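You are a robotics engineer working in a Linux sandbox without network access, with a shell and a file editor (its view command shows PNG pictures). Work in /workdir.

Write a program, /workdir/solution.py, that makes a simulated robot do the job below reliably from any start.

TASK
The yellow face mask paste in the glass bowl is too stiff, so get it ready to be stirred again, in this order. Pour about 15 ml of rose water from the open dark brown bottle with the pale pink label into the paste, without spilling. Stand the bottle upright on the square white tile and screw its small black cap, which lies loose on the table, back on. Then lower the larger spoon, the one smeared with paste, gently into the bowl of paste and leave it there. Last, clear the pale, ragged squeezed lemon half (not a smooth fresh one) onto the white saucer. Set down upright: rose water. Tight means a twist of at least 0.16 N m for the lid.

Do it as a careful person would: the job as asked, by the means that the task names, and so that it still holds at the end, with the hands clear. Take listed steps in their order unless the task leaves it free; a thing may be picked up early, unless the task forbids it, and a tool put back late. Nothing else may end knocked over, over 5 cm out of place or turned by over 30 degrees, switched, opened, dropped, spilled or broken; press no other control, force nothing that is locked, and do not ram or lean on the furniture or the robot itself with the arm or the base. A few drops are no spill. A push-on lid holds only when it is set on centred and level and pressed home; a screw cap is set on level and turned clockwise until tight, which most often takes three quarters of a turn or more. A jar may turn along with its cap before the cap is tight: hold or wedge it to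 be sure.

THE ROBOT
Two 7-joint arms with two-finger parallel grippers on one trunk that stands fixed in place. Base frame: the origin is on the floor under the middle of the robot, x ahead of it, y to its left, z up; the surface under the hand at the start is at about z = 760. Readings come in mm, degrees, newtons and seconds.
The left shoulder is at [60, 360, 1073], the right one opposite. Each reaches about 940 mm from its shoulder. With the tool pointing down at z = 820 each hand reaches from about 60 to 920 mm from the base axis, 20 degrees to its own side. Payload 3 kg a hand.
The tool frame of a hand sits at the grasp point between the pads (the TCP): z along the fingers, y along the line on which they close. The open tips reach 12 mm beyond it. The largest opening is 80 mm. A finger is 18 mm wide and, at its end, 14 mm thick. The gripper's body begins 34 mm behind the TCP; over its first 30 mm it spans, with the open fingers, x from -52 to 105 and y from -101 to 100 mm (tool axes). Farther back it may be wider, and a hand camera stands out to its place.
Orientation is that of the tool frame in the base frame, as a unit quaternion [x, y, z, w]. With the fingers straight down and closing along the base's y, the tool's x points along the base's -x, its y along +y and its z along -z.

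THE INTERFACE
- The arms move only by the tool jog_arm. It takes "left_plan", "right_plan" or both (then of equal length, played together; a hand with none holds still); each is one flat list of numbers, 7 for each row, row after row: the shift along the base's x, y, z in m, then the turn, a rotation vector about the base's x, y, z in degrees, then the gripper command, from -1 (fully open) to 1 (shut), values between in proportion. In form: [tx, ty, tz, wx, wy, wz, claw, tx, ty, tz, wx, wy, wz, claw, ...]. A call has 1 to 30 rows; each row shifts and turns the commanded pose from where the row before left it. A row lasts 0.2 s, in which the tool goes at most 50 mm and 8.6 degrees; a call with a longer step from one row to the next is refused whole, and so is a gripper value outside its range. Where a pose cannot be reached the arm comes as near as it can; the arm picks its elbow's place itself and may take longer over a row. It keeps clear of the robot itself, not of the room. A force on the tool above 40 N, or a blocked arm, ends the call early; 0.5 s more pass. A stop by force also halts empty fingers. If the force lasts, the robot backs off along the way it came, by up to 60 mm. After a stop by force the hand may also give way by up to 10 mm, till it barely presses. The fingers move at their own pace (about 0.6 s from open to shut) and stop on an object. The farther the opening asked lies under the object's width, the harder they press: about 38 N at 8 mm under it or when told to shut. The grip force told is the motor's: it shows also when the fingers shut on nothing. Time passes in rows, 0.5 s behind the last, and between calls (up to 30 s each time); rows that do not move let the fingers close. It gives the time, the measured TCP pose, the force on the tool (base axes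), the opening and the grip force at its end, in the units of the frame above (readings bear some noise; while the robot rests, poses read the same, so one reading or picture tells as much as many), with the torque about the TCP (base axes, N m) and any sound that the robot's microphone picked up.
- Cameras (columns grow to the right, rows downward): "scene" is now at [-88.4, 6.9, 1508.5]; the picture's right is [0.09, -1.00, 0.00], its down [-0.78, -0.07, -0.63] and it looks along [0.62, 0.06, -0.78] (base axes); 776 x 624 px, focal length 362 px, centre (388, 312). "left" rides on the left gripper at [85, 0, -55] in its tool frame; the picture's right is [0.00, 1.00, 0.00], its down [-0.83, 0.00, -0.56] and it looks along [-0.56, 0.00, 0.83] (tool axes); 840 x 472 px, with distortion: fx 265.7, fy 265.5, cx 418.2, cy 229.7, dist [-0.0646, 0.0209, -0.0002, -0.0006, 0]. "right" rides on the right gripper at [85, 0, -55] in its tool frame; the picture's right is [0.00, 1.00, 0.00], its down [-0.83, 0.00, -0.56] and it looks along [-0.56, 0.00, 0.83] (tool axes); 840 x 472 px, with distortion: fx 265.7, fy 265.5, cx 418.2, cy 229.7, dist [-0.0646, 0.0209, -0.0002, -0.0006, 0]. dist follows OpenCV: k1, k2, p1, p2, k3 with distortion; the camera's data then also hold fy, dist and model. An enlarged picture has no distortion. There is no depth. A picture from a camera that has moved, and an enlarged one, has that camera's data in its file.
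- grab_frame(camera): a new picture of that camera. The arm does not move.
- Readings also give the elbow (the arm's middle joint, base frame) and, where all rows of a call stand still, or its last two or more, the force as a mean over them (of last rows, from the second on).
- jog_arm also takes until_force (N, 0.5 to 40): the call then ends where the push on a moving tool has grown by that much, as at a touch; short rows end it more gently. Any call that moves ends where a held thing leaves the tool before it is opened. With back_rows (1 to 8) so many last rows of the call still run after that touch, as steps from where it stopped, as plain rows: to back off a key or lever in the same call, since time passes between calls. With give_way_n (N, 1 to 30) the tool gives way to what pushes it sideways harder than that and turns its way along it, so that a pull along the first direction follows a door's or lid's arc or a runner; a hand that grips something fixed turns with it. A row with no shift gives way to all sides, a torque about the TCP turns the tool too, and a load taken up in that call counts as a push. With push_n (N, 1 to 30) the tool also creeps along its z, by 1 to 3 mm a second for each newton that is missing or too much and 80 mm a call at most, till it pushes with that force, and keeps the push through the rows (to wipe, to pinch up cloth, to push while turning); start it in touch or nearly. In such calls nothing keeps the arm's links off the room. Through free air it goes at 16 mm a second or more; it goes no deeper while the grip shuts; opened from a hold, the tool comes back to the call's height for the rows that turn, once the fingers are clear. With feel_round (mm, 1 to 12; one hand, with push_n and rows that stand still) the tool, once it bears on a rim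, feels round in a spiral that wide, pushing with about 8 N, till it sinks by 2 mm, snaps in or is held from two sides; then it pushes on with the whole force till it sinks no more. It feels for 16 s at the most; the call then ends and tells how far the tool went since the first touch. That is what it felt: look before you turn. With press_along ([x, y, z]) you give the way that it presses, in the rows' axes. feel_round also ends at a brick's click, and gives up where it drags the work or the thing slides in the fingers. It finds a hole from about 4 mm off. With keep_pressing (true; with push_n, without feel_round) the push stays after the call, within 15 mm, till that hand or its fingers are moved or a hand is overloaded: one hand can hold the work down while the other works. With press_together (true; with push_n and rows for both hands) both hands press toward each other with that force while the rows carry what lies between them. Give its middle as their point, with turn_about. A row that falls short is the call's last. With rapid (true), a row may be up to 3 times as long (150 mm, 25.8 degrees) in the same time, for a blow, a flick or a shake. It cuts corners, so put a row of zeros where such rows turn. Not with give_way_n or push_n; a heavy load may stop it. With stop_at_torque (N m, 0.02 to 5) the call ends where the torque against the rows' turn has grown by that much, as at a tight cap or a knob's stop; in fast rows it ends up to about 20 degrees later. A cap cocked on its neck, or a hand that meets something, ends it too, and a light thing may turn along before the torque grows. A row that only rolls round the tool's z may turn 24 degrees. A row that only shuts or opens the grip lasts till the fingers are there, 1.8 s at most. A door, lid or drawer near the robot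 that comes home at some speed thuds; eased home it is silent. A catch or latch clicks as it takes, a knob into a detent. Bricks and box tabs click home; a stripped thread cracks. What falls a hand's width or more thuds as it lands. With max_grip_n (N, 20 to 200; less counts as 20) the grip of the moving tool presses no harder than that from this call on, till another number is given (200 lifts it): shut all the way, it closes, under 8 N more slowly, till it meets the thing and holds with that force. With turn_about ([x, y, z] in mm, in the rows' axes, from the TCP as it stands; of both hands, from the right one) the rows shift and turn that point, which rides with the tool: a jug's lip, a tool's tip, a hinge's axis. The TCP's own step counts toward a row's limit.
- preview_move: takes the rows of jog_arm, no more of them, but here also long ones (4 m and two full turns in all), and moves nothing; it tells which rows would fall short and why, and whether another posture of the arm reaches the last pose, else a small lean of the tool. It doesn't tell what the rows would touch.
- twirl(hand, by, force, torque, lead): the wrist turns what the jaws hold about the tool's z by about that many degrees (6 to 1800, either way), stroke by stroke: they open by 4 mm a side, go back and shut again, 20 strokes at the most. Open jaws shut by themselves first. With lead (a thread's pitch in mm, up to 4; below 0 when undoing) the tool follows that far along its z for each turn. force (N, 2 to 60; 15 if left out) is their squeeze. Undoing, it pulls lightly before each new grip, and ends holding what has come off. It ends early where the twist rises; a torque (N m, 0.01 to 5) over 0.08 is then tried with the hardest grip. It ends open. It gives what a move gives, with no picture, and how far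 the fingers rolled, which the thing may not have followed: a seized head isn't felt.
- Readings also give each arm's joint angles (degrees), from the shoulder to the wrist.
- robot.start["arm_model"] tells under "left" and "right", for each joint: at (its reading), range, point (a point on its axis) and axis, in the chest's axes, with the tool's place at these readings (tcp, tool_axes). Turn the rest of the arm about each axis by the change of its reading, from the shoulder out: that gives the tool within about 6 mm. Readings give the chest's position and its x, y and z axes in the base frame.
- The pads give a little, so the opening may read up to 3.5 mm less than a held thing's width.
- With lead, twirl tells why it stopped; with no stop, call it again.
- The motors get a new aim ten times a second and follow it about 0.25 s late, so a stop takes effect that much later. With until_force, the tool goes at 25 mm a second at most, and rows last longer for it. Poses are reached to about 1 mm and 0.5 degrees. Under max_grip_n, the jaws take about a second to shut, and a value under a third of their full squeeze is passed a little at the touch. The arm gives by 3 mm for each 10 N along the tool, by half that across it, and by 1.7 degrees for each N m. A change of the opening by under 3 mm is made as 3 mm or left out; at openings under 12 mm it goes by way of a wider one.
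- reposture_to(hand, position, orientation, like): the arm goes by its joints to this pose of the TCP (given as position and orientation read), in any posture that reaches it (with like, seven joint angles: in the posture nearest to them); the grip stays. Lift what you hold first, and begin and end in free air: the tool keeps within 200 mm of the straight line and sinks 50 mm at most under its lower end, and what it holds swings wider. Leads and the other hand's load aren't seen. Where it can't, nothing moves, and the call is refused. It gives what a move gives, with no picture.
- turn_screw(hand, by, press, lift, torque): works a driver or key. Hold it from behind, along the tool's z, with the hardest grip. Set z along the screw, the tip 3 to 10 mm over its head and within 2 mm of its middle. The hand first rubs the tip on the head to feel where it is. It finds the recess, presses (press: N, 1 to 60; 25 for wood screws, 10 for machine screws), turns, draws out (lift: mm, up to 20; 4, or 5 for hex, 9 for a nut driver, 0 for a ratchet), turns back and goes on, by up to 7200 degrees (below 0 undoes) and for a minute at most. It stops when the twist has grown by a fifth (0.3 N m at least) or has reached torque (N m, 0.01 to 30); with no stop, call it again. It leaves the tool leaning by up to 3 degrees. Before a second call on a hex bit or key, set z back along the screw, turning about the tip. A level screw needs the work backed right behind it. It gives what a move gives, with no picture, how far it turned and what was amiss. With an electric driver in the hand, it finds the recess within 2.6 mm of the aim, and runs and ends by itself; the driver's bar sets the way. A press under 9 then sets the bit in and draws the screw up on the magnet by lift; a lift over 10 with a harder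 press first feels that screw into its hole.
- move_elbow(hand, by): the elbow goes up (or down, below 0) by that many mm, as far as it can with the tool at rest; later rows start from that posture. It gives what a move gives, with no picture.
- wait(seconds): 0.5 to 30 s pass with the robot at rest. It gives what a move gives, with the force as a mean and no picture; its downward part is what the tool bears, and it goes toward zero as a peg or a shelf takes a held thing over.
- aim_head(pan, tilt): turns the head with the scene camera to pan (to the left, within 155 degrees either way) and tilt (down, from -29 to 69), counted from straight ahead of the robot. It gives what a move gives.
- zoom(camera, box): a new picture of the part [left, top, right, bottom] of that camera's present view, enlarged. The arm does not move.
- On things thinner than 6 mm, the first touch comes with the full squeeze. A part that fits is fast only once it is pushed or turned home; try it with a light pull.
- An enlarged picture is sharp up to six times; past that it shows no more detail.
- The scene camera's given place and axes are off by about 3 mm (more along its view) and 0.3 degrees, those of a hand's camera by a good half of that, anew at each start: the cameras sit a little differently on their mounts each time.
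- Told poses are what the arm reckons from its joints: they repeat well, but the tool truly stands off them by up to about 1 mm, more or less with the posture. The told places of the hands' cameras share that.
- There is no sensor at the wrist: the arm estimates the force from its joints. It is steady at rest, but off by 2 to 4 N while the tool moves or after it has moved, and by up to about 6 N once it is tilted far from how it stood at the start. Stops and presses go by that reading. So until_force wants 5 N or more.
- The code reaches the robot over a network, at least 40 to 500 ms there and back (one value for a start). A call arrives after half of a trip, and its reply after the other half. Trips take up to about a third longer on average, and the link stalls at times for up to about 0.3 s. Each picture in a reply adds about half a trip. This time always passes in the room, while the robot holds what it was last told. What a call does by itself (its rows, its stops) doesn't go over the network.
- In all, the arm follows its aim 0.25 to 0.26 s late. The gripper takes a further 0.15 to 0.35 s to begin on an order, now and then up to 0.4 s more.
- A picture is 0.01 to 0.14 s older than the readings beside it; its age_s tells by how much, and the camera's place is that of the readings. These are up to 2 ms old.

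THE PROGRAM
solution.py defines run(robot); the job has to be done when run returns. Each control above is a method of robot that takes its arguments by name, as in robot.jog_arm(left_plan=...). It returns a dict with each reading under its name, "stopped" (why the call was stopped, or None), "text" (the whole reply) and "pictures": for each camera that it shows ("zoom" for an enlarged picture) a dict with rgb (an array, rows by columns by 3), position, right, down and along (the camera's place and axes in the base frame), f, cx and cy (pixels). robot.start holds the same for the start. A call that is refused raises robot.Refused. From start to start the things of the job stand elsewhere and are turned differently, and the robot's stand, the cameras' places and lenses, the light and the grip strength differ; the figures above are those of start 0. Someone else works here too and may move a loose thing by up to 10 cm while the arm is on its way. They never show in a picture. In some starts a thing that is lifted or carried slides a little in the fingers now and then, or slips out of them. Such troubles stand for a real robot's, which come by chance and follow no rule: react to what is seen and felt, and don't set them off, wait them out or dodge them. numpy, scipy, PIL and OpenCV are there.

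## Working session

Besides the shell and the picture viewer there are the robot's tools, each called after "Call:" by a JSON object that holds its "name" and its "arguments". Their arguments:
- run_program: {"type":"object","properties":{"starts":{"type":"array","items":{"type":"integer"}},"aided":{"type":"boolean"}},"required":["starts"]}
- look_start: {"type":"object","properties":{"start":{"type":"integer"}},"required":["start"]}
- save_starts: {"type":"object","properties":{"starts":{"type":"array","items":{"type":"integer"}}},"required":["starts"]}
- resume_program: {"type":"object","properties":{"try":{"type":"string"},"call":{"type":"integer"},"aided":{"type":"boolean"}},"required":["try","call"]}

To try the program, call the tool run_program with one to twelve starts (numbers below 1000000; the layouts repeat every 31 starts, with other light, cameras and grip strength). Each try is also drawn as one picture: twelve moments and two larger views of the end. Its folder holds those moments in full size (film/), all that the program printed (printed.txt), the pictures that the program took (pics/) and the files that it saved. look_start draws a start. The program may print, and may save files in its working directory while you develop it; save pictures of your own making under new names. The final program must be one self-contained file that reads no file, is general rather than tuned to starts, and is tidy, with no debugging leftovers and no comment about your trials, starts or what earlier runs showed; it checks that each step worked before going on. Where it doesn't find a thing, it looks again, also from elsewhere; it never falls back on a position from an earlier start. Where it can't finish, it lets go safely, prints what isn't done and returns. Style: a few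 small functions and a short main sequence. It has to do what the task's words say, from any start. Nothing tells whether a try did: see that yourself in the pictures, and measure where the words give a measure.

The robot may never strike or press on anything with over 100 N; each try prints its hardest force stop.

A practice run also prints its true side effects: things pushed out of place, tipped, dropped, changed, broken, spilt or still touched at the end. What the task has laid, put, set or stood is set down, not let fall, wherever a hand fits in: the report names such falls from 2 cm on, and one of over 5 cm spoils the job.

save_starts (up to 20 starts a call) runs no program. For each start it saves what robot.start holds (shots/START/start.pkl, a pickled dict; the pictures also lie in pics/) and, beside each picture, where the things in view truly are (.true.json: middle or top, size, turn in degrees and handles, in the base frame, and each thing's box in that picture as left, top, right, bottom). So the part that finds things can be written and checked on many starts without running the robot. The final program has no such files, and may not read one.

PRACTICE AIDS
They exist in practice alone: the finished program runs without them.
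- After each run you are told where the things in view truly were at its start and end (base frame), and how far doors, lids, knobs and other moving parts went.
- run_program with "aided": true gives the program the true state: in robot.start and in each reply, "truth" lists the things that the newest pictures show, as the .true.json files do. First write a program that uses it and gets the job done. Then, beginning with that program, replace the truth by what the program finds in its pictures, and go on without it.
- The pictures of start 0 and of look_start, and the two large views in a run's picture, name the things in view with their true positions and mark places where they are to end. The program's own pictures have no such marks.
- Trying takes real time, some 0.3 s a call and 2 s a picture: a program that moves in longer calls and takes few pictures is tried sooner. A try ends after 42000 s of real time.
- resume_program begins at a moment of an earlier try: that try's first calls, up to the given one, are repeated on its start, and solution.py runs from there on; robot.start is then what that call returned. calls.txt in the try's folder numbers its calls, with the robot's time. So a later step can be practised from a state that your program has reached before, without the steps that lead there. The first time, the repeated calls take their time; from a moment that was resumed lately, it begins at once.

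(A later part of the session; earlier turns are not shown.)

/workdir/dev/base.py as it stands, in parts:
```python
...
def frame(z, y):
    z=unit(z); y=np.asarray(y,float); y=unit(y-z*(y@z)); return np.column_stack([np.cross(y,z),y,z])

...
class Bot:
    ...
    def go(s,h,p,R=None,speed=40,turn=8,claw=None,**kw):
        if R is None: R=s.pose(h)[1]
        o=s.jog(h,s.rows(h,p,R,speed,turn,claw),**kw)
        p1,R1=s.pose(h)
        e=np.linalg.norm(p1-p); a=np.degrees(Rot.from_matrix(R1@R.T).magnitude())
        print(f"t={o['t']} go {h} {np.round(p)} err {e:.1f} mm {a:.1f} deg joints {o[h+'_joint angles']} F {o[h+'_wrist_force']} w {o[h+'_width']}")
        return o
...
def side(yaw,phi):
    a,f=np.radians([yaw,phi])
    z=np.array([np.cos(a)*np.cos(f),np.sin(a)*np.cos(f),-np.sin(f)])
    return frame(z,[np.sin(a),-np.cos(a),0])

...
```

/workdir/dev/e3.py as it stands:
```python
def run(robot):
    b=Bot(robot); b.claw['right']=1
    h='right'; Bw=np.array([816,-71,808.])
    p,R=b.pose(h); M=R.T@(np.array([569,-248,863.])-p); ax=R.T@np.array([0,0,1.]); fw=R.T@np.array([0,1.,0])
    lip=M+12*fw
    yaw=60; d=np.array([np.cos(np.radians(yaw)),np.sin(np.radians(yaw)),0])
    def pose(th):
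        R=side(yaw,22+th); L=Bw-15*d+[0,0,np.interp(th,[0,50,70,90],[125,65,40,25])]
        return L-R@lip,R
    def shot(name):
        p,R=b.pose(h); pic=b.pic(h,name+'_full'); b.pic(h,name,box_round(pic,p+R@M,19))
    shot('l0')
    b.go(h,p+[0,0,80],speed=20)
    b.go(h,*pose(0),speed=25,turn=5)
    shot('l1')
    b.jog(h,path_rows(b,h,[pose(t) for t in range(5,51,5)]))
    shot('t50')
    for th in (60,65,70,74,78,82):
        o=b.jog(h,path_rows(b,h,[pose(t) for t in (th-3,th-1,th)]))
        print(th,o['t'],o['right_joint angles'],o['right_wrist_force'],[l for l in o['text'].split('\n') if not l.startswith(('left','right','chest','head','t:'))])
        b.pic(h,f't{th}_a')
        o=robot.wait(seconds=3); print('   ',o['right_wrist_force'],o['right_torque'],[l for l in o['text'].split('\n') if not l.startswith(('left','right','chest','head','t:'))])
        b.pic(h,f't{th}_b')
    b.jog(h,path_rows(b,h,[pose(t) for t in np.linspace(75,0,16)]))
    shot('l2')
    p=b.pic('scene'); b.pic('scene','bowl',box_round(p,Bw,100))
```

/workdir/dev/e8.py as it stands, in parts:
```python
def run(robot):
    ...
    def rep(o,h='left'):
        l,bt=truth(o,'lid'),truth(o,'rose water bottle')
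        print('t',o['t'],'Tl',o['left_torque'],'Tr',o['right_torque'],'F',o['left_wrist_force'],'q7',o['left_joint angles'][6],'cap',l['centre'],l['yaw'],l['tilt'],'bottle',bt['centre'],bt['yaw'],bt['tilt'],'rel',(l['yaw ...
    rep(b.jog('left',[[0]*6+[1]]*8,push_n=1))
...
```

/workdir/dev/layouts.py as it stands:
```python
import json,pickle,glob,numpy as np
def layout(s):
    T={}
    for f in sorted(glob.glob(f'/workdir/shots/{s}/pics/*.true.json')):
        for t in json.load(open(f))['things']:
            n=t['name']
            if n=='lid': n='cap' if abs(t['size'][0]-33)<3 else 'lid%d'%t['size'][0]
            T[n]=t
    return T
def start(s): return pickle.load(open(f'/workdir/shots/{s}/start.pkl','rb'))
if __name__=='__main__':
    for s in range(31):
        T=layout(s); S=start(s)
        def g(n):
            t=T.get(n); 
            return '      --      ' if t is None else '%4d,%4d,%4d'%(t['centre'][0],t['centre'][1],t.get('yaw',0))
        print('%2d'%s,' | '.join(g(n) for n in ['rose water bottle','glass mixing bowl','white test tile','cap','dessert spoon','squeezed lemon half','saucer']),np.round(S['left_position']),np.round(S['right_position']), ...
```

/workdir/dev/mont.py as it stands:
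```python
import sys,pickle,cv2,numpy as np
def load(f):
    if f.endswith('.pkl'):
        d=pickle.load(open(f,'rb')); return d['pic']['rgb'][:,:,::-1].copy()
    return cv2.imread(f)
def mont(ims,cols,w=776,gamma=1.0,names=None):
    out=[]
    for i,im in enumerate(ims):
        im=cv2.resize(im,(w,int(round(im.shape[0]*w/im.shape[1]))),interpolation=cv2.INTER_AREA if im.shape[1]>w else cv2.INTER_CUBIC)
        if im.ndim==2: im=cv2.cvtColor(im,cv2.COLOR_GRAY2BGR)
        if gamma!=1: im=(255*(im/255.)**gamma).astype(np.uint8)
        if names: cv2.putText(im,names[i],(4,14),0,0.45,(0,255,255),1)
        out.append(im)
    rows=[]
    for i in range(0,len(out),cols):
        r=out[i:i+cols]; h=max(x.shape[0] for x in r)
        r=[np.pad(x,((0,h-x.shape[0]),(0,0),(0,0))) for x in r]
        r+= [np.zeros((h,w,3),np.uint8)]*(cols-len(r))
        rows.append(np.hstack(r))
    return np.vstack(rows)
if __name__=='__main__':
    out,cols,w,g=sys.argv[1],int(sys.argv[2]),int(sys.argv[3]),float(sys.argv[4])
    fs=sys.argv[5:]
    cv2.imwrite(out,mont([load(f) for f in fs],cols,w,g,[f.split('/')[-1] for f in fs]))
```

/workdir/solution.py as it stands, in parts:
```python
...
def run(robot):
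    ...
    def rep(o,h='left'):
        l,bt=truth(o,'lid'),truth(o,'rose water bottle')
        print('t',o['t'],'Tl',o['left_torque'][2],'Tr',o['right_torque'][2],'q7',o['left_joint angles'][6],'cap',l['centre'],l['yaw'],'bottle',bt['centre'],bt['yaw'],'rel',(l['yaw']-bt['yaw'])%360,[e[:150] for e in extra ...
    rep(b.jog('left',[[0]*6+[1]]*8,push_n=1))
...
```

View /workdir/m2.png

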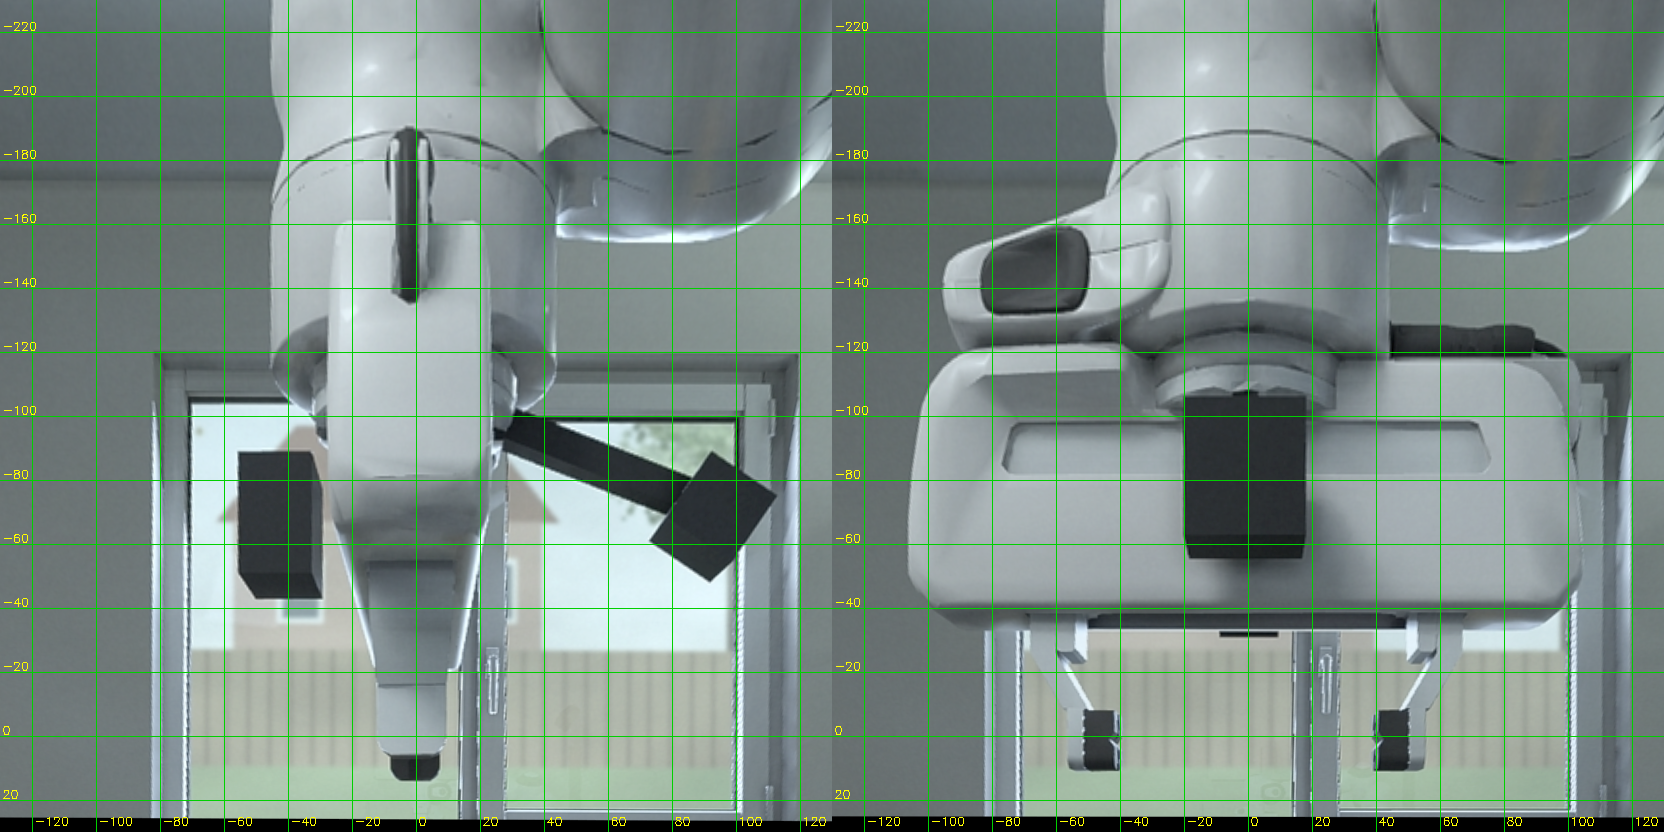

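```bash
mkdir -p /workdir/src; cd /workdir; cat > src/a_motion.py <<'E'
"""Pours rose water into the paste, caps the bottle on the tile, lays the spoon in the bowl and clears the lemon.

Lengths are in mm and angles in degrees, in the base frame. A pose is (position, rotation matrix).
"""
import cv2
import numpy as np
from scipy import ndimage, optimize
from scipy.spatial.transform import Rotation

TABLE = 760.0
UP = np.array([0.0, 0.0, 1.0])
OPEN = 80.0
CAMERA = np.array([85.0, 0.0, -55.0])


class Trouble(Exception):
    """A step cannot be finished."""


# ---------------------------------------------------------------- geometry

def unit(v):
    return v / np.linalg.norm(v)


def heading(yaw):
    return np.array([np.cos(np.radians(yaw)), np.sin(np.radians(yaw)), 0.0])


def bearing(v):
    return np.degrees(np.arctan2(v[1], v[0]))


def at(point, z):
    return np.array([point[0], point[1], z], float)


def apart(a, b):
    return float(np.hypot(a[0] - b[0], a[1] - b[1]))


def spin(axis, angle):
    return Rotation.from_rotvec(np.asarray(axis) * angle, degrees=True).as_matrix()


def tip(yaw, angle):
    """The turn that leans an upright thing toward yaw."""
    return spin(heading(yaw + 90), angle)


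def aim(yaw, pitch):
    """Fingers toward yaw and pitched down, jaws level, the camera on the upper side."""
    return tip(yaw, pitch) @ np.column_stack([UP, heading(yaw - 90), heading(yaw)])


def shifted(pose, shift):
    return pose[0] + shift, pose[1]


def backed(pose, distance):
    return shifted(pose, -distance * pose[1][:, 2])


def turned(pose, rotation, pivot):
    return pivot + rotation @ (pose[0] - pivot), rotation @ pose[1]


def balls(radius, *corners, step=20):
    """Spheres (x, y, z, radius) along the line between two corners."""
    a, b = np.array(corners[0], float), np.array(corners[-1], float)
    return [(*p, radius) for p in np.linspace(a, b, int(np.linalg.norm(b - a) / step) + 1)]


HAND = np.array(balls(19, (0, -84, -52), (0, 84, -52), step=14) + balls(25, (0, -76, -80), (0, 76, -80))
                + balls(22, (-36, 0, -64)) + balls(22, (93, 0, -66)) + balls(14, (35, 0, -92), (60, 0, -84))
                + balls(22, (0, -70, -125), (0, 70, -125), step=35) + balls(47, (0, 0, -140), (0, 0, -230), step=45))


def fingers(opening):
    return np.array([(0, s * (opening / 2 + y), z, r) for s in (1, -1) for y, z, r in ((7, 2, 10), (9, -11, 11), (14, -24, 13))])


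# ---------------------------------------------------------------- arms

class Arm:
    """Moves one arm, and foresees with its joint model where the links would go."""

    def __init__(self, rig, side):
        start = rig.robot.start
        model, chest, axes = start['arm_model'][side], np.array(start['chest position']), np.array(start['chest axes'])
        self.rig, self.side, self.opening = rig, side, OPEN
        self.zero, self.limits = np.radians(model['at']), np.radians(model['range'])
        self.points, self.axes = np.array(model['point']) @ axes + chest, np.array(model['axis']) @ axes
        self.axes /= np.linalg.norm(self.axes, axis=1, keepdims=True)
        self.tool = np.array(model['tcp']) @ axes + chest, (np.array(model['tool_axes']) @ axes).T
        self.home = np.array([400.0, 440.0 if side == 'left' else -440.0, 1120.0]), aim(220, 90)

    def read(self, name):
        return np.array(self.rig.state[f'{self.side}_{name}'], float)

    @property
    def pose(self):
        return self.read('position'), Rotation.from_quat(self.read('orientation')).as_matrix()

    @property
    def joints(self):
        return np.radians(self.read('joint angles'))

    def forward(self, q):
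        """Tool position, tool axes, joint points and joint axes for each row of joint angles."""
        turns = Rotation.from_rotvec(((q - self.zero)[..., None] * self.axes).reshape(-1, 3)).as_matrix().reshape(-1, 7, 3, 3)
        rot, shift, points, axes = np.tile(np.eye(3), (len(q), 1, 1)), np.zeros((len(q), 3)), [], []
        for i in range(7):
            points.append(rot @ self.points[i] + shift)
            axes.append(rot @ self.axes[i])
            rot = rot @ turns[:, i]
            shift = points[-1] - rot @ self.points[i]
        return rot @ self.tool[0] + shift, rot @ self.tool[1], np.stack(points, 1), np.stack(axes, 1)

    def solve(self, q, position, rotation):
        """Least-motion joint angles for nearby poses, and by how far each is missed."""
        for _ in range(4):
            p, r, points, axes = self.forward(q)
            error = np.hstack([(position - p) / 300, Rotation.from_matrix(rotation @ r.mT).as_rotvec()])
            jacobian = np.concatenate([np.cross(axes, p[:, None] - points) / 300, axes], 2)
            step = (jacobian @ np.linalg.solve(jacobian.mT @ jacobian + 1e-3 * np.eye(6), error[..., None]))[..., 0]
            q = np.clip(q + np.clip(step, -0.4, 0.4), *self.limits.T)
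        return q, 300 * np.linalg.norm(error, axis=1)

    def body(self, q, opening):
        """Spheres that cover fingers, hand, wrist and forearm, for each row of joint angles."""
        p, r, points, _ = self.forward(q)
        parts = np.vstack([fingers(opening), HAND])
        forearm = [points[:, 4] + (points[:, 3] - points[:, 4]) * k for k in np.linspace(0, 1, 7)]
        centres = np.concatenate([p[:, None] + parts[:, :3] @ r.mT, np.stack(forearm, 1)], 1)
        return centres, np.r_[parts[:, 3], np.full(7, 62.0)]

    def foresee(self, routes, posts, opening, q=None):
        """Rates routes of equally many poses: 1 with ample margin to joint limits, table and posts, below 0 if blocked."""
        q = np.tile(self.joints, (len(routes), 1)) if q is None else q
        p, r = self.forward(q)[:2]
        other = self.rig.left if self is self.rig.right else self.rig.right
        others, their_radii = other.body(other.joints[None], other.opening)
        rating = np.ones(len(routes))
        for poses in zip(*routes):
            shift = np.array([pose[0] for pose in poses]) - p
            turn = Rotation.from_matrix(np.array([pose[1] for pose in poses]) @ r.mT).as_rotvec()
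            count = int(max(np.linalg.norm(shift, axis=1).max() / 40, np.linalg.norm(turn, axis=1).max() / 0.2)) + 1
            for _ in range(count):
                p, r = p + shift / count, Rotation.from_rotvec(turn / count).as_matrix() @ r
                q, miss = self.solve(q, p, r)
                centres, radii = self.body(q, opening)
                free = np.minimum(q - self.limits[:, 0], self.limits[:, 1] - q).min(1)
                gaps = np.linalg.norm(centres[:, :, None] - others, axis=3) - their_radii - radii[:, None]
                rating = np.min([rating, np.degrees(np.minimum(free, q[:, 3] - 0.5)) / 20, 1.5 - miss / 2,
                                 room(centres, radii, posts) / 20, gaps.min((1, 2)) / 20], 0)
        return rating, q

    def choose(self, options, posts, opening):
        """Of (cost, route, ...) options, the one whose rating less its cost is best."""
        rating, _ = self.foresee([option[1] for option in options], posts, opening)
        best = int(np.argmax(np.where(rating > 0, rating - [option[0] for option in options], rating - 10)))
        return options[best], rating[best]


def room(centres, radii, posts):
    """The least gap of each set of spheres to the table (fingers apart) and to posts (x, y, radius, top)."""
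    gap = (centres[:, 6:, 2] - radii[6:]).min(1) - TABLE
    if len(posts):
        x, y, radius, top = np.array(posts, float).T
        beside = np.hypot(centres[..., :1] - x, centres[..., 1:2] - y) - radius
        above = centres[..., 2:] - top
        distance = np.hypot(np.maximum(beside, 0), np.maximum(above, 0)) + np.minimum(np.maximum(beside, above), 0)
        gap = np.minimum(gap, (distance.min(2) - radii).min(1))
    return gap
E
cat > dev/off.py <<'E'
import sys,time; sys.path.insert(0,'/workdir/dev')
from layouts import *
exec(open('/workdir/src/a_motion.py').read())
np.set_printoptions(precision=1,suppress=True,linewidth=170)
class FakeRobot: pass
class FakeRig:
    def __init__(s,n):
        s.robot=FakeRobot(); s.robot.start=start(n); s.state=dict(s.robot.start)
        s.left=Arm(s,'left'); s.right=Arm(s,'right')
        for a in (s.left,s.right): s.do(a,[a.home])
    def do(s,a,route):
        r,q=a.foresee([route],[],80); s.state[a.side+'_joint angles']=np.degrees(q[0])
        s.state[a.side+'_position']=route[-1][0]; s.state[a.side+'_orientation']=Rotation.from_matrix(route[-1][1]).as_quat()
def world(n):
    T=layout(n); c=np.array(T['squeezed lemon half']['centre'][:2])-(178,115)
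    W={k:np.array(T[v]['centre']) for k,v in dict(bottle='rose water bottle',bowl='glass mixing bowl',tile='white test tile',spoon='dessert spoon',lemon='squeezed lemon half',saucer='saucer').items()}
    W['cap']=at(c,770); W['syaw']=T['dessert spoon']['yaw']
    clutter=[(c[0]+x,c[1]+y,r,760+h) for x,y,r,h in [(45,-445,15,14),(-85,-465,46,86),(35,-595,22,76),(-80,-585,35,100),(170,-560,64,75),(345,-365,30,40),(210,-570,42,57),(25,475,31,50),(185,465,57,48),(175,590,34,90)]]
    P=dict(bottle=[(*W['bottle'][:2],22,863)],bowl=[(*W['bowl'][:2],57,808)],tile=[(*W['tile'][:2],60,767)],cap=[(*c,17,780)],lemon=[(*W['lemon'][:2],30,792)],saucer=[(*W['saucer'][:2],75,780)],
       spoon=[(*(W['spoon']+k*heading(W['syaw']))[:2],15,774) for k in (-75,-45,-15,15,45,70)],clutter=clutter)
    return W,P
def posts(P,*skip): return [p for k,v in P.items() if k not in skip for p in v]
E
cat > dev/p1.py <<'E'
exec(open('/workdir/dev/off.py').read())
def sph(pose,op):
    parts=np.vstack([fingers(op),HAND]); return pose[0]+parts[:,:3]@pose[1].T,parts[:,3]
for phi in (18,22):
  H=sph((np.array([0,0,817.]),aim(90,phi)),42)
  for f in (30,40,45,50,60):
    out=[]
    for sw in (0,20,30,40,50):
        g=[]
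        for z in (869,880,895):
            C=sph((np.array([0,0,z]),aim(-90+sw,f)),50)
            g.append((np.linalg.norm(H[0][:,None]-C[0],axis=2)-H[1][:,None]-C[1]).min())
        out.append(np.array(g))
    print(phi,f,*out)
t=time.time()
for n in range(31):
    rig=FakeRig(n); W,P=world(n); a=rig.right
    yaws=range(-40,181,15)
    routes=[]
    for yaw in yaws:
        G=(at(W['bottle'],810),aim(yaw,22)); pre=backed(G,80)
        routes.append([shifted(pre,140*UP),pre,G,shifted(G,90*UP)])
    r,q=a.foresee(routes,posts(P,'bottle'),80)
    if n==0: print('  ',' '.join('%4d'%y for y in yaws))
    print('%2d'%n,' '.join('%4.1f'%x if x>0 else '   .' for x in r))
print(time.time()-t)
E
python3 dev/p1.py
```

```text
18 30 [25.5 33.3 23.5] [21.8 27.4 16.4] [18.4 24.5 12.8] [15.7 21.8  9.3] [13.6 18.7  6.1]
18 40 [18.  28.2 23.8] [18.3 27.3 16.7] [18.3 23.8 13.1] [15.6 20.3  9.7] [13.5 16.8  6.3]
18 45 [13.6 24.2 23.9] [14.2 24.8 16.9] [15.1 22.9 13.3] [15.5 19.4  9.7] [13.4 15.1  5.4]
18 50 [ 9.7 20.7 24.1] [10.8 21.6 17. ] [12.1 22.  13.1] [13.9 17.6  8.8] [13.4 13.1  4.5]
18 60 [ 4.7 15.4 20.7] [ 6.7 17.  15.6] [ 9.  14.6 11.3] [12.  11.4  7. ] [8.3 6.9 2.6]
22 30 [22.  31.3 20.8] [18.6 26.5 15. ] [15.  23.5 12.2] [12.3 21.2  9.5] [10.1 18.9  7. ]
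22 40 [13.3 23.9 21. ] [13.6 24.1 15.3] [13.9 22.5 12.5] [12.2 19.7  9.2] [10.  16.6  5.8]
22 45 [10.  20.9 21.2] [10.5 21.4 15.1] [11.2 19.6 11.8] [12.1 17.1  8.3] [10.  14.2  4.9]
22 50 [ 7.4 18.4 19.2] [ 8.3 18.  14.3] [ 9.4 15.8 10.9] [10.8 13.3  7.4] [ 9.9 10.4  4. ]
22 60 [ 5.5 11.4 12.7] [ 7.  10.1 11.4] [8.8 7.9 9.2] [7.3 5.4 5.7] [4.6 2.5 1.6]
    -40  -25  -10    5   20   35   50   65   80   95  110  125  140  155  170
 0  0.9  0.7  0.3    .    .    .  0.0  0.2  0.6  0.9  0.9  0.9  0.9  0.9  0.9
 1  0.9  0.9  0.7    .    .    .  0.9  0.9  0.9  0.9  0.9  0.9  0.9    .    .
 2  0.9  0.8  0.5    .    .    .  0.9  0.9  0.9  0.9  0.9  0.9  0.9  0.7    .
 3  0.8  0.5  0.1    .    .    .    .    .  0.1  0.7  0.9  0.9  0.9  0.9  0.9
 4  0.9  0.9  0.7    .    .    .  0.9  0.9  0.9  0.9  0.6    .    .    .    .
 5  0.9  0.9  0.9  0.3    .    .  0.9  0.9  0.9  0.9  0.9  0.9    .    .    .
 6  0.9  0.8  0.5  0.2    .    .  0.8  0.9  0.4  0.1  0.1  0.1    .    .    .
 7  0.9  0.9  0.9  0.5    .    .  0.6  0.6  0.6  0.6  0.8  0.9    .    .    .
 8  0.9  0.9  0.9  0.8  0.0    .  0.6  0.9  0.9  0.9  0.9  0.9  0.9    .    .
 9  0.9  0.9  0.6  0.4  0.1    .  0.5  0.9  0.9  0.9  0.9  0.9  0.9  0.2    .
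10  0.1    .    .    .    .    .  0.1  0.1  0.1  0.2    .    .    .    .    .
11  0.2    .    .    .    .    .    .    .    .  0.0  0.3  0.9  0.9  0.9  0.9
12  0.6  0.6  0.9  0.3    .    .  0.9  0.9  0.9  0.9  0.6    .    .    .    .
13  0.9  0.7  0.6  0.5    .    .  0.9  0.9  0.9  0.9  0.9  0.9    .    .    .
14  0.6  0.6  0.2    .    .    .  0.2  0.6  0.9  0.9  0.9  0.9  0.5  0.4  0.4
15  0.9  0.6  0.2    .    .    .    .  0.2  0.6  0.9  0.9  0.9  0.9  0.9  0.9
16  0.8  0.3    .    .    .    .  0.1    .    .  0.5  0.7  0.9  0.9  0.9  0.9
17  0.9  0.9  0.9  0.5    .    .  0.9  0.9  0.9  0.9  0.9  0.9    .    .    .
18  0.4  0.9  0.9  0.4    .    .  0.3    .    .    .    .    .    .    .    .
19  0.9  0.7  0.4  0.3  0.4    .    .  0.4  0.7  0.9  0.9  0.9  0.9  0.9    .
20  0.9  0.9  0.9  0.9  0.7    .    .  0.9  0.9  0.9  0.9  0.9    .    .    .
21  0.6  0.3    .    .    .    .    .    .  0.0  0.6  0.9  0.9  0.9  0.9  0.9
22  0.9  0.9  0.9  0.2    .    .  0.1  0.9  0.9  0.9  0.8  0.9  0.0    .    .
23  0.9  0.9  0.8    .    .    .  0.9  0.9  0.9  0.9    .    .    .    .    .
24  0.8  0.5  0.3    .    .    .  0.8  0.9  0.9  0.9  0.9  0.9  0.9  0.9  0.9
25  0.6  0.3    .    .    .    .    .    .    .  0.2  0.7  0.9  0.9  0.9  0.3
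26  0.9  0.9  0.9  0.5    .    .  0.9  0.9  0.9  0.9  0.9  0.9    .    .    .
27  0.7  0.3    .    .    .    .    .    .  0.3  0.9  0.9  0.9  0.7  0.6  0.6
28  0.0  0.9  0.9  0.4    .    .  0.2    .    .  0.0    .    .    .    .    .
29  0.6  0.6  0.8    .    .    .  0.9  0.8  0.9  0.9  0.9  0.9  0.6    .    .
30  0.9  0.7  0.4    .    .    .  0.7  0.9  0.9  0.9  0.9  0.9  0.9  0.8  0.8
2.956491231918335
```

```bash
cd /workdir; cat > dev/p2.py <<'E'
exec(open('/workdir/dev/off.py').read())
yaws=list(range(-40,181,15))
print('  ',' '.join('%9d'%y for y in yaws))
for n in range(31):
    rig=FakeRig(n); W,P=world(n); a=rig.right
    routes=[];r2=[]
    for yaw in yaws:
        G=(at(W['tile'],819),aim(yaw,22))
        routes.append([shifted(G,100*UP),G,backed(G,70),shifted(backed(G,70),100*UP)])
        C=lambda s,z:(at(W['tile'],z),aim(yaw+180+s,40))
        r2.append([shifted(backed(C(0,890),80),60*UP),C(0,890),C(15,872),C(30,872),C(0,872),C(-15,872),C(-30,872),backed(C(0,872),70)])
    r,q=a.foresee(routes,posts(P,'bottle','cap'),70)
    l,q=rig.left.foresee(r2,posts(P,'bottle','cap'),70)
    f=lambda x:'%3.1f'%x if x>0 else ' . '
    print('%2d'%n,' '.join('  %s/%s'%(f(x),f(y)) for x,y in zip(r,l)),' best %.2f'%np.minimum(r,l).max())
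E
python3 dev/p2.py | cut -c1-3,44-200
```

```text
          20        35        50        65        80        95       110       125       140       155       170
 0    . / .     . / .    1.0/ .    1.0/ .    1.0/1.0   1.0/ .    1.0/ .    1.0/ .    0.9/ .     . / .     . / .   best 1.00
 1    . /1.0    . /1.0   0.6/1.0   1.0/1.0   1.0/1.0   1.0/0.6   1.0/ .    1.0/ .    1.0/ .    1.0/ .    1.0/ .   best 1.00
 2    . /0.1    . /1.0   0.8/1.0   1.0/1.0   1.0/1.0   1.0/0.6   1.0/ .    1.0/ .    1.0/ .    1.0/ .    1.0/ .   best 1.00
 3    . / .     . / .    0.6/1.0   1.0/1.0   1.0/1.0   1.0/ .    1.0/ .    1.0/ .    1.0/ .    1.0/ .    1.0/ .   best 1.00
 4    . / .     . / .    1.0/ .    1.0/1.0   1.0/1.0   1.0/ .    1.0/ .    1.0/ .    1.0/ .    1.0/ .     . / .   best 1.00
 5    . /1.0    . /1.0    . /1.0    . /1.0    . / .    0.3/ .    0.7/ .    1.0/ .    1.0/ .    1.0/ .    1.0/ .   best -2.78
 6    . /1.0    . /1.0    . /1.0    . /1.0   0.4/0.4   0.8/ .    1.0/ .    1.0/ .    1.0/ .    1.0/ .    1.0/ .   best 0.36
 7    . / .     . / .    1.0/ .    1.0/ .    1.0/ .    1.0/1.0   1.0/0.4   1.0/ .    1.0/ .     . / .     . / .   best 1.00
 8    . / .     . / .    0.2/1.0   0.6/1.0   1.0/ .    1.0/ .    1.0/ .    1.0/ .    1.0/ .    1.0/ .    1.0/ .   best 0.61
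 9    . / .     . / .    0.3/1.0   0.6/1.0   1.0/ .    1.0/ .    1.0/ .    1.0/ .    1.0/ .    1.0/ .    1.0/ .   best 0.64
10    . / .     . / .    0.6/ .    1.0/ .    0.9/1.0   1.0/0.8   1.0/ .    0.7/ .    0.8/ .    0.8/ .    0.3/ .   best 0.90
11    . /1.0    . /1.0    . /1.0    . /1.0    . /0.3   0.4/ .    0.9/ .    1.0/ .    1.0/0.2   1.0/ .    1.0/ .   best 0.32
12    . / .     . / .    0.9/ .    1.0/1.0   1.0/1.0   1.0/1.0   1.0/0.5   1.0/ .     . / .     . / .     . / .   best 1.00
13    . / .     . /0.2   0.9/1.0   1.0/1.0   1.0/1.0   1.0/0.6   1.0/ .    1.0/ .    1.0/ .    1.0/ .    0.8/ .   best 1.00
14    . /1.0    . /1.0    . /1.0    . /1.0   0.1/0.4   0.7/ .    1.0/ .    1.0/ .    1.0/0.4   1.0/ .    1.0/ .   best 0.36
15    . / .     . / .    1.0/ .    1.0/ .    1.0/ .    1.0/0.9   1.0/ .    1.0/ .     . / .     . / .     . / .   best 0.85
16    . / .     . / .    1.0/ .    1.0/ .    1.0/ .    1.0/ .    1.0/ .     . / .     . / .     . / .     . / .   best -22.55
17    . / .     . /0.4   0.3/1.0   0.6/1.0   1.0/ .    1.0/ .    1.0/ .    1.0/ .    1.0/ .    1.0/ .    1.0/ .   best 0.64
18    . / .     . / .     . /0.4   0.5/1.0   0.9/ .    1.0/ .    1.0/ .    1.0/ .    1.0/ .    1.0/ .    1.0/ .   best 0.45
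19    . / .     . /1.0    . /1.0    . /1.0    . / .    0.1/ .    0.4/ .    1.0/ .    1.0/ .    1.0/ .    1.0/ .   best -1.48
20    . / .     . / .    0.9/ .    1.0/ .    1.0/ .    1.0/ .    1.0/ .    1.0/ .     . / .     . / .     . / .   best -73.16
21    . / .     . / .    1.0/ .    1.0/ .    1.0/1.0   1.0/1.0   1.0/ .    1.0/ .    1.0/ .     . / .     . / .   best 1.00
22    . / .     . / .    0.5/ .    0.8/ .    1.0/1.0   1.0/0.6   1.0/ .    1.0/ .    1.0/ .    1.0/ .    1.0/ .   best 1.00
23    . / .     . / .    1.0/ .    1.0/0.4   1.0/1.0   1.0/ .    1.0/ .    1.0/ .    1.0/ .    0.8/ .     . / .   best 1.00
24    . / .     . / .    1.0/ .    1.0/0.6   1.0/1.0   1.0/1.0   1.0/ .    1.0/0.0   1.0/ .    0.0/ .     . / .   best 1.00
25    . /1.0    . /1.0   0.4/1.0   0.7/1.0   1.0/1.0   1.0/0.0   1.0/ .    1.0/ .    1.0/ .    1.0/ .    1.0/ .   best 1.00
26    . / .     . / .    0.3/ .    0.3/ .    1.0/1.0   1.0/ .    1.0/ .    1.0/ .    1.0/ .    1.0/ .    1.0/ .   best 1.00
27    . / .     . /0.8   0.5/1.0   0.8/1.0   1.0/1.0   1.0/0.2   1.0/ .    1.0/ .    1.0/ .    0.3/ .    0.3/ .   best 1.00
28    . / .     . / .    0.6/ .    0.6/ .    0.5/0.9   1.0/ .    1.0/ .    1.0/ .    1.0/ .    1.0/ .    1.0/ .   best 0.53
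29    . / .     . /1.0   0.8/1.0   1.0/1.0   1.0/1.0   1.0/0.7   1.0/ .    1.0/ .    1.0/ .    1.0/ .    0.9/ .   best 1.00
30    . /1.0    . /1.0    . /1.0    . /1.0   0.4/0.7   0.9/ .    1.0/ .    1.0/ .    1.0/ .    1.0/ .    1.0/ .   best 0.40
```

```bash
cd /workdir; cat > dev/p3.py <<'E'
exec(open('/workdir/dev/off.py').read())
yaws=np.arange(-180,180,7.5)
def line(r): return ''.join('#' if x>0.6 else '+' if x>0.15 else '.' for x in r)
print('               ',''.join('%-6d'%y for y in yaws[::6]))
for n in (5,19,11,18,28,1,0,7,16,20):
    rig=FakeRig(n); W,P=world(n); print(n,W['tile'])
    for a,off in ((rig.right,0),(rig.left,180)):
        for z,f in ((819,22),(872,25),(872,40),(872,55)):
            routes=[]
            for yaw in yaws:
                G=(at(W['tile'],z),aim(yaw+off,f)); routes.append([shifted(G,100*UP),G])
            r,q=a.foresee(routes,posts(P,'bottle','cap'),70)
            print('   %5s %3d %2d'%(a.side,z,f),line(r))
E
python3 dev/p3.py
```

```text
                -180  -135  -90   -45   0     45    90    135   
5 [ 342. -227.  763.]
   right 819 22 ################+++..................+##########
   right 872 25 #################++.................++##########
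   right 872 40 ################+++..................++#########
   right 872 55 ##############++++...................++++#######
    left 819 22 ......##................##############..........
    left 872 25 ......##+..............###############..........
    left 872 40 ......###+...........##################.........
    left 872 55 ......###.......+##################+............
19 [ 392. -237.  763.]
   right 819 22 ##################+++................+##########
   right 872 25 ##################+++.............++############
   right 872 40 #################++++............++++###########
   right 872 55 #################++++............++++###########
    left 819 22 ......#..................+############+.........
    left 872 25 ......##.................#############+.........
    left 872 40 ......#+...............+################........
    left 872 55 .....................#############+.............
11 [ 343. -118.  763.]
   right 819 22 ###################+++............++++##########
   right 872 25 ####################+++............+++##########
   right 872 40 ###################++++...........++++##########
   right 872 55 ###################+++++........++++++##########
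    left 819 22 ......########+...+###################+.........
    left 872 25 ......################################+.........
    left 872 40 ......#################################.........
    left 872 55 ......################################+.........
18 [ 419. -311.  763.]
   right 819 22 #################++++..........+++##############
   right 872 25 #################+++...........+++##############
   right 872 40 ################++++...........++++#############
   right 872 55 ################++++..........+++++#############
    left 819 22 ............................##########+.........
    left 872 25 ............................###########.........
    left 872 40 ...........................############.........
    left 872 55 ..........................+######+..............
28 [ 479. -354.  763.]
   right 819 22 ###################++++.......##################
   right 872 25 ###################++++.......##################
   right 872 40 ###################++++.......##################
   right 872 55 ####################++++...+++##################
    left 819 22 ...............................########+........
    left 872 25 ...............................#########........
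    left 872 40 ...............................######+..........
    left 872 55 ...............................##+..............
1 [508. -89. 763.]
   right 819 22 #######+++###############++...+#################
   right 872 25 ##########################+...+#################
   right 872 40 ###########################+..+#################
   right 872 55 ############################..##################
    left 819 22 ......#####..............+#####+++######+.......
    left 872 25 ......######.............###############+.......
    left 872 40 ......########........+##################+......
    left 872 55 ......#################################.........
0 [ 605. -195.  763.]
   right 819 22 ......##################+.....#################+
   right 872 25 #...+####################.....##################
   right 872 40 #########################+....##################
   right 872 55 ###########################...##################
    left 819 22 ...............................##########.......
    left 872 25 ...............................##########.......
    left 872 40 ......+.......................###########.......
    left 872 55 ......#......................+######+...........
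7 [ 616. -224.  763.]
   right 819 22 ......##################+.....#################.
   right 872 25 ....+###################+.....##################
   right 872 40 #########################.....##################
   right 872 55 #########################+#...##################
    left 819 22 ................................#########.......
    left 872 25 ................................#########+......
    left 872 40 ...............................#########+.......
    left 872 55 ...............................####++...........
16 [ 716. -187.  763.]
   right 819 22 ...........+############+.....###########+......
   right 872 25 ...........##############.....############......
   right 872 40 .........+################+...#############+....
   right 872 55 ......+#####################..################+.
    left 819 22 ...................................#######+.....
    left 872 25 ...................................########.....
    left 872 40 ...................................####+........
    left 872 55 ...................................++...........
20 [ 640. -284.  763.]
   right 819 22 ......#################+......###############...
   right 872 25 .....##################+......################..
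   right 872 40 ########################+.....##################
   right 872 55 ##########################....##################
    left 819 22 ...................................######+......
    left 872 25 ..................................########+.....
    left 872 40 ..................................+##++.........
    left 872 55 ................................................
```

```bash
cd /workdir; python3 - <<'E'
s=open('src/a_motion.py').read()
s=s.replace('''    def forward(self, q):''','''    def play(self, rows, **options):
        """Plays rows of shift and turn; tells whether they ran to the end."""
        claw = 1 - 2 * self.opening / OPEN
        plan = [float(v) for shift, turn in rows for v in (*shift / 1000, *turn, claw)]
        for i in range(0, len(plan), 210):
            if self.rig.call('jog_arm', **{self.side + '_plan': plan[i:i + 210]}, **options)['stopped']:
                return False
        return True

    def move(self, *route, speed=40, swing=8, **options):
        """Goes straight from pose to pose, by at most speed mm and swing degrees a row."""
        rows, last = [], self.pose
        for pose in route:
            shift, turn = pose[0] - last[0], Rotation.from_matrix(pose[1] @ last[1].T).as_rotvec(degrees=True)
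            count = int(max(np.linalg.norm(shift) / speed, np.linalg.norm(turn) / swing)) + 1
            rows += [(shift / count, turn / count)] * count
            last = pose
        return self.play(rows, **options)

    def rest(self, rows=1, **options):
        return self.play([(0 * UP, 0 * UP)] * rows, **options)

    def open(self, opening=OPEN):
        self.opening = opening
        self.rest()

    def shut(self, force):
        """Closes the jaws with that force and tells their width."""
        self.opening = 0.0
        self.rest(max_grip_n=force)
        return self.width

    @property
    def width(self):
        return float(self.read('width'))

    def forward(self, q):''')
s=s.replace('''    def foresee(self, routes, posts, opening, q=None):''','''    def foresee(self, routes, posts, opening, alone=False):''')
s=s.replace('''        q = np.tile(self.joints, (len(routes), 1)) if q is None else q
''','''        q = np.tile(self.joints, (len(routes), 1))
''')
s=s.replace("other.body(other.joints[None], other.opening)","other.body(other.joints[None], other.width)")
s=s.replace("gaps.min((1, 2)) / 20], 0)","gaps.min((1, 2)) / 10 + 100 * alone], 0)")
open('src/a_motion.py','w').write(s)
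E
cat > dev/xrig.py <<'E'
import pickle
class Rig:
    def __init__(self, robot):
        self.robot, self.state = robot, dict(robot.start)
        self.left, self.right = Arm(self,'left'), Arm(self,'right')
        for a in (self.left,self.right):
            a.opening = 0.0 if a.read('gripper_force')>3 else min(a.width,80)
    def call(self, name, **kw):
        o=getattr(self.robot,name)(**kw); self.state.update(o); 
        if o.get('stopped'): print('   stopped:',o['stopped'])
        return o
    def pic(s,cam,name=None,box=None):
        if box is not None:
            W,H=(776,624) if cam=='scene' else (840,472)
            box=np.clip(box,0,[W,H,W,H])
        o=s.call('zoom',camera=cam,box=[int(b) for b in box]) if box is not None else s.call('grab_frame',camera=cam)
        p=o['pictures']['zoom' if box is not None else cam]
        if name: pickle.dump({'pic':p,'truth':o.get('truth'),'state':{k:v for k,v in s.state.items() if k not in('pictures','truth')}},open(name+'.pkl','wb'))
        return p
    def truth(s,name):
        t=s.state['truth']
        if isinstance(t,dict): t=t.get('things',t)
        for x in t:
            if x['name']==name and (name!='lid' or abs(x['size'][0]-33)<3): return x
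def project(pic,P):
    d=np.asarray(P,float)-pic['position']
    z=d@pic['along']; x=d@pic['right']/z; y=d@pic['down']/z
    if pic.get('dist') is not None:
        k1,k2,p1,p2,k3=pic['dist']; r2=x*x+y*y; g=1+k1*r2+k2*r2**2+k3*r2**3
        x,y=x*g+2*p1*x*y+p2*(r2+2*x*x), y*g+p1*(r2+2*y*y)+2*p2*x*y
    return np.stack([pic['cx']+pic['f']*x,pic['cy']+pic.get('fy',pic['f'])*y],-1)
def box_round(pic,P,r):
    u,v=project(pic,P); k=r*pic['f']/((np.asarray(P)-pic['position'])@pic['along'])
    return [u-k,v-k,u+k,v+k]
def extra(o): return [l[:260] for l in o['text'].split('\n') if not l.startswith(('left_','right_','chest','head','t:','truth')) and 'allow' not in l and 'so far' not in l]
np.set_printoptions(precision=2,suppress=True,linewidth=200)
E
cat > dev/x1.py <<'E'
def run(robot):
    g=Rig(robot); L,R=g.left,g.right
    T=np.array([512,-106,767.]); C=np.array([390,-90,770.])
    def rep(tag):
        l,b=g.truth('lid'),g.truth('rose water bottle'); o=g.state
        print(tag,'t',o['t'],'L',o['left_position'],o['left_wrist_force'],o['left_torque'],o['left_width'],'R',o['right_wrist_force'],o['right_torque'],
          'cap',l and (l['centre'],l['yaw'],l['tilt']),'bot',b and (b['centre'],b['yaw'],b['tilt']),'rel',l and b and (l['yaw']-b['yaw'])%360,extra(o))
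    R.move(shifted(R.pose,90*UP),speed=20)
    L.move(shifted(L.pose,100*UP),L.home)
    G=(at(C,777),aim(-100,40))
    L.open(60)
    L.move(shifted(backed(G,80),100*UP),backed(G,60)); p=g.pic('left','cap_pre'); g.pic('left','cap_prez',box_round(p,C,45))
    L.move(G,speed=12); L.shut(25); p=g.pic('left','cap_held'); rep('gripped')
    L.move(shifted(G,60*UP),speed=15); g.pic('left','cap_heldz',box_round(p,C,35)); rep('lifted')
    L.move(shifted(L.pose,100*UP),(at(T+[0,150,0],950),aim(-100,40)))
    H=(at(T,817),aim(80,22))
    R.move(shifted(H,90*UP),shifted(H,15*UP),speed=25); R.move(shifted(H,-4*UP),speed=3,until_force=5)
    p=g.pic('scene'); rep('stood'); print(R.pose[0])
    S=(at(T+[2,1,0],870+17+5),aim(-100,40))
    L.move(shifted(S,-70*heading(-100))); L.move(S,speed=10); 
    q=g.pic('right','hover'); g.pic('scene','hover_s',box_round(p,T+[0,0,120],130)); rep('hover')
    L.move(shifted(S,-8*UP),speed=2,until_force=5); rep('touch')
    L.rest(3,push_n=8,feel_round=4,press_along=[0,0,-1]); rep('felt')
    L.rest(3,push_n=1,press_along=[0,0,-1]); g.pic('right','seton'); g.pic('scene','seton_s',box_round(p,T+[0,0,120],130)); rep('eased')
    L.open(46); rep('open')
E
cat src/a_motion.py dev/xrig.py dev/x1.py > solution.py; tail -5 runs/005_start2/calls.txt; sed -n 18,23p runs/005_start2/calls.txt | cut -c1-200
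```

```text
26 28.5 s jog_arm
27 30.3 s jog_arm
28 30.7 s grab_frame
29 31.2 s zoom
30 31.7 s zoom
18 16.2 s grab_frame
19 16.8 s zoom
20 18.6 s jog_arm
21 20.4 s jog_arm
22 20.8 s grab_frame
23 21.3 s zoom
```

Call:
{"name": "resume_program", "arguments": {"try": "runs/005_start2", "call": 21, "aided": true}}

```text
start 2: the program ran to its end; ended at 64 s after 25 calls; force stops 0; side effects: rose water is still touched; picture: runs/014_start2/film.png
truly, at the start (base frame, mm): rose water bottle middle [569.0, -248.0, 811.0], turned 38.0 degrees; glass mixing bowl middle [816.0, -71.0, 784.0], turned 4.0 degrees; white test tile middle [512.0, -106.0, 763.0], turned 52.0 degrees; dessert spoon middle [371.0, 127.0, 767.0], turned -82.0 degrees; squeezed lemon half middle [568.0, 25.0, 775.0]; saucer middle [776.0, 176.0, 770.0], turned -129.0 degrees; empty glass bowl middle [575.0, 375.0, 784.0], turned 90.0 degrees; lid middle [390.0, -90.0, 770.0], turned 90.0 degrees; dial middle [415.0, 385.0, 808.0], turned to 0.0 degrees (shut 0.0, open 355.0); lid middle [305.0, -555.0, 841.0], turned 110.0 degrees; teaspoon middle [435.0, -535.0, 767.0], turned 98.0 degrees; kitchen timer middle [415.0, 385.0, 777.0], turned 70.0 degrees; lid middle [565.0, 500.0, 842.0], turned 90.0 degrees
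truly, at the end (base frame, mm): rose water bottle middle [512.0, -105.0, 819.0], turned 29.0 degrees; glass mixing bowl middle [816.0, -71.0, 784.0], turned 4.0 degrees; white test tile middle [512.0, -106.0, 763.0], turned 52.0 degrees; dessert spoon middle [371.0, 127.0, 767.0], turned -82.0 degrees; squeezed lemon half middle [568.0, 25.0, 775.0]; saucer middle [776.0, 176.0, 770.0], turned -129.0 degrees; lid middle [512.0, -104.0, 867.0], turned 88.0 degrees; fresh lemon half middle [735.0, -455.0, 774.0]; teaspoon middle [435.0, -535.0, 767.0], turned 98.0 degrees
truly, parts that move: dial turns from 0 (shut) to 355 (open) degrees: 0 at the start, 0 to 0 on the way, 0 at the end
gripped t 36.6 L [389.8, -89.9, 776.5] [1.8, -0.1, -0.8] [-0.29, 0.37, -0.04] 32.0 R [2.7, 1.0, -2.4] [-0.21, -0.12, 0.13] cap ([389.0, -90.0, 770.0], 90.0, 0) bot ([569.0, -248.0, 901.0], 38.0, 0) rel 52.0 ['taken']
lifted t 39.0 L [389.6, -90.2, 837.1] [-1.1, -1.3, -3.8] [-0.27, 0.26, 0.13] 32.0 R [1.9, 1.2, -3.1] [-0.13, -0.14, 0.04] cap ([389.0, -90.0, 831.0], 90.0, 0) bot ([569.0, -248.0, 901.0], 38.0, 0) rel 52.0 ['2.44 times; it has an f, cx and cy of its own']
   stopped: stopped in row 7 (right hand): the force on the tool changed by as much as was asked; the commanded pose now lies on the row's line, as far along as the tool got
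stood t 47.5 L [512.1, 43.7, 949.5] [0.7, 0.9, -1.1] [-0.28, 0.28, 0.06] 32.0 R [3.5, -0.5, 0.7] [-0.18, 0.08, 0.08] cap ([511.0, 44.0, 943.0], 90.0, 0) bot ([512.0, -105.0, 819.0], 28.0, 1) rel 62.0 ['taken']
[ 511.8 -105.5  816.5]
hover t 51.7 L [514.3, -105.1, 892.0] [0.6, -0.2, -0.5] [-0.32, 0.2, 0.1] 32.0 R [3.4, 1.1, -0.1] [-0.1, 0.02, 0.11] cap ([514.0, -105.0, 885.0], 90.0, 0) bot ([512.0, -105.0, 819.0], 28.0, 1) rel 62.0 ['6.30 times; it has an f, cx and cy of its own']
touch t 54.6 L [514.2, -104.6, 886.5] [0.8, 0.1, 3.4] [-0.16, 0.36, 0.12] 32.0 R [3.8, 1.0, -0.1] [-0.25, -0.01, 0.13] cap ([514.0, -105.0, 880.0], 90.0, 0) bot ([512.0, -105.0, 819.0], 28.0, 0) rel 62.0 []
   stopped: stopped in row 3 (left hand): it sank and bears again, or is held from two sides; the commanded pose is now the measured one
felt t 59.5 L [512.8, -104.4, 873.1] [0.8, -0.7, -1.9] [-0.47, 0.25, -0.1] 32.0 R [4.6, 1.0, -0.8] [-0.05, 0.01, 0.26] cap ([512.0, -104.0, 867.0], 90.0, 1) bot ([512.0, -105.0, 819.0], 29.0, 1) rel 61.0 ['the left tool went since the first touch: [-1.6, 0.5, -13.5]', 'stopped in row 3 (left hand): it sank and bears again, or is held from two sides; the commanded pose is now the measured one']
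eased t 60.9 L [512.9, -104.6, 873.0] [-0.7, 0.3, 4.1] [-0.42, 0.29, -0.09] 32.0 R [5.5, 0.3, -1.7] [0.0, 0.04, 0.25] cap ([512.0, -105.0, 867.0], 90.0, 1) bot ([512.0, -105.0, 819.0], 29.0, 1) rel 61.0 ['6.30 times; it has an f, cx and cy of its own']
open t 63.9 L [512.8, -104.5, 873.0] [1.0, 0.1, -3.0] [-0.63, 0.27, -0.06] 46.0 R [3.9, 0.2, -1.7] [-0.06, -0.04, 0.21] cap ([512.0, -104.0, 867.0], 88.0, 1) bot ([512.0, -105.0, 819.0], 29.0, 1) rel 59.0 []
```

```bash
cd /workdir; d=runs/014_start2; python3 dev/mont.py m1.png 3 600 0.7 $d/cap_pre.pkl $d/cap_prez.pkl $d/cap_held.pkl $d/cap_heldz.pkl $d/hover.pkl $d/seton.pkl $d/hover_s.pkl $d/seton_s.pkl; tail -3 $d/calls.txt
```

```text
44 61.3 s grab_frame
45 61.8 s zoom
46 63.9 s jog_arm
```

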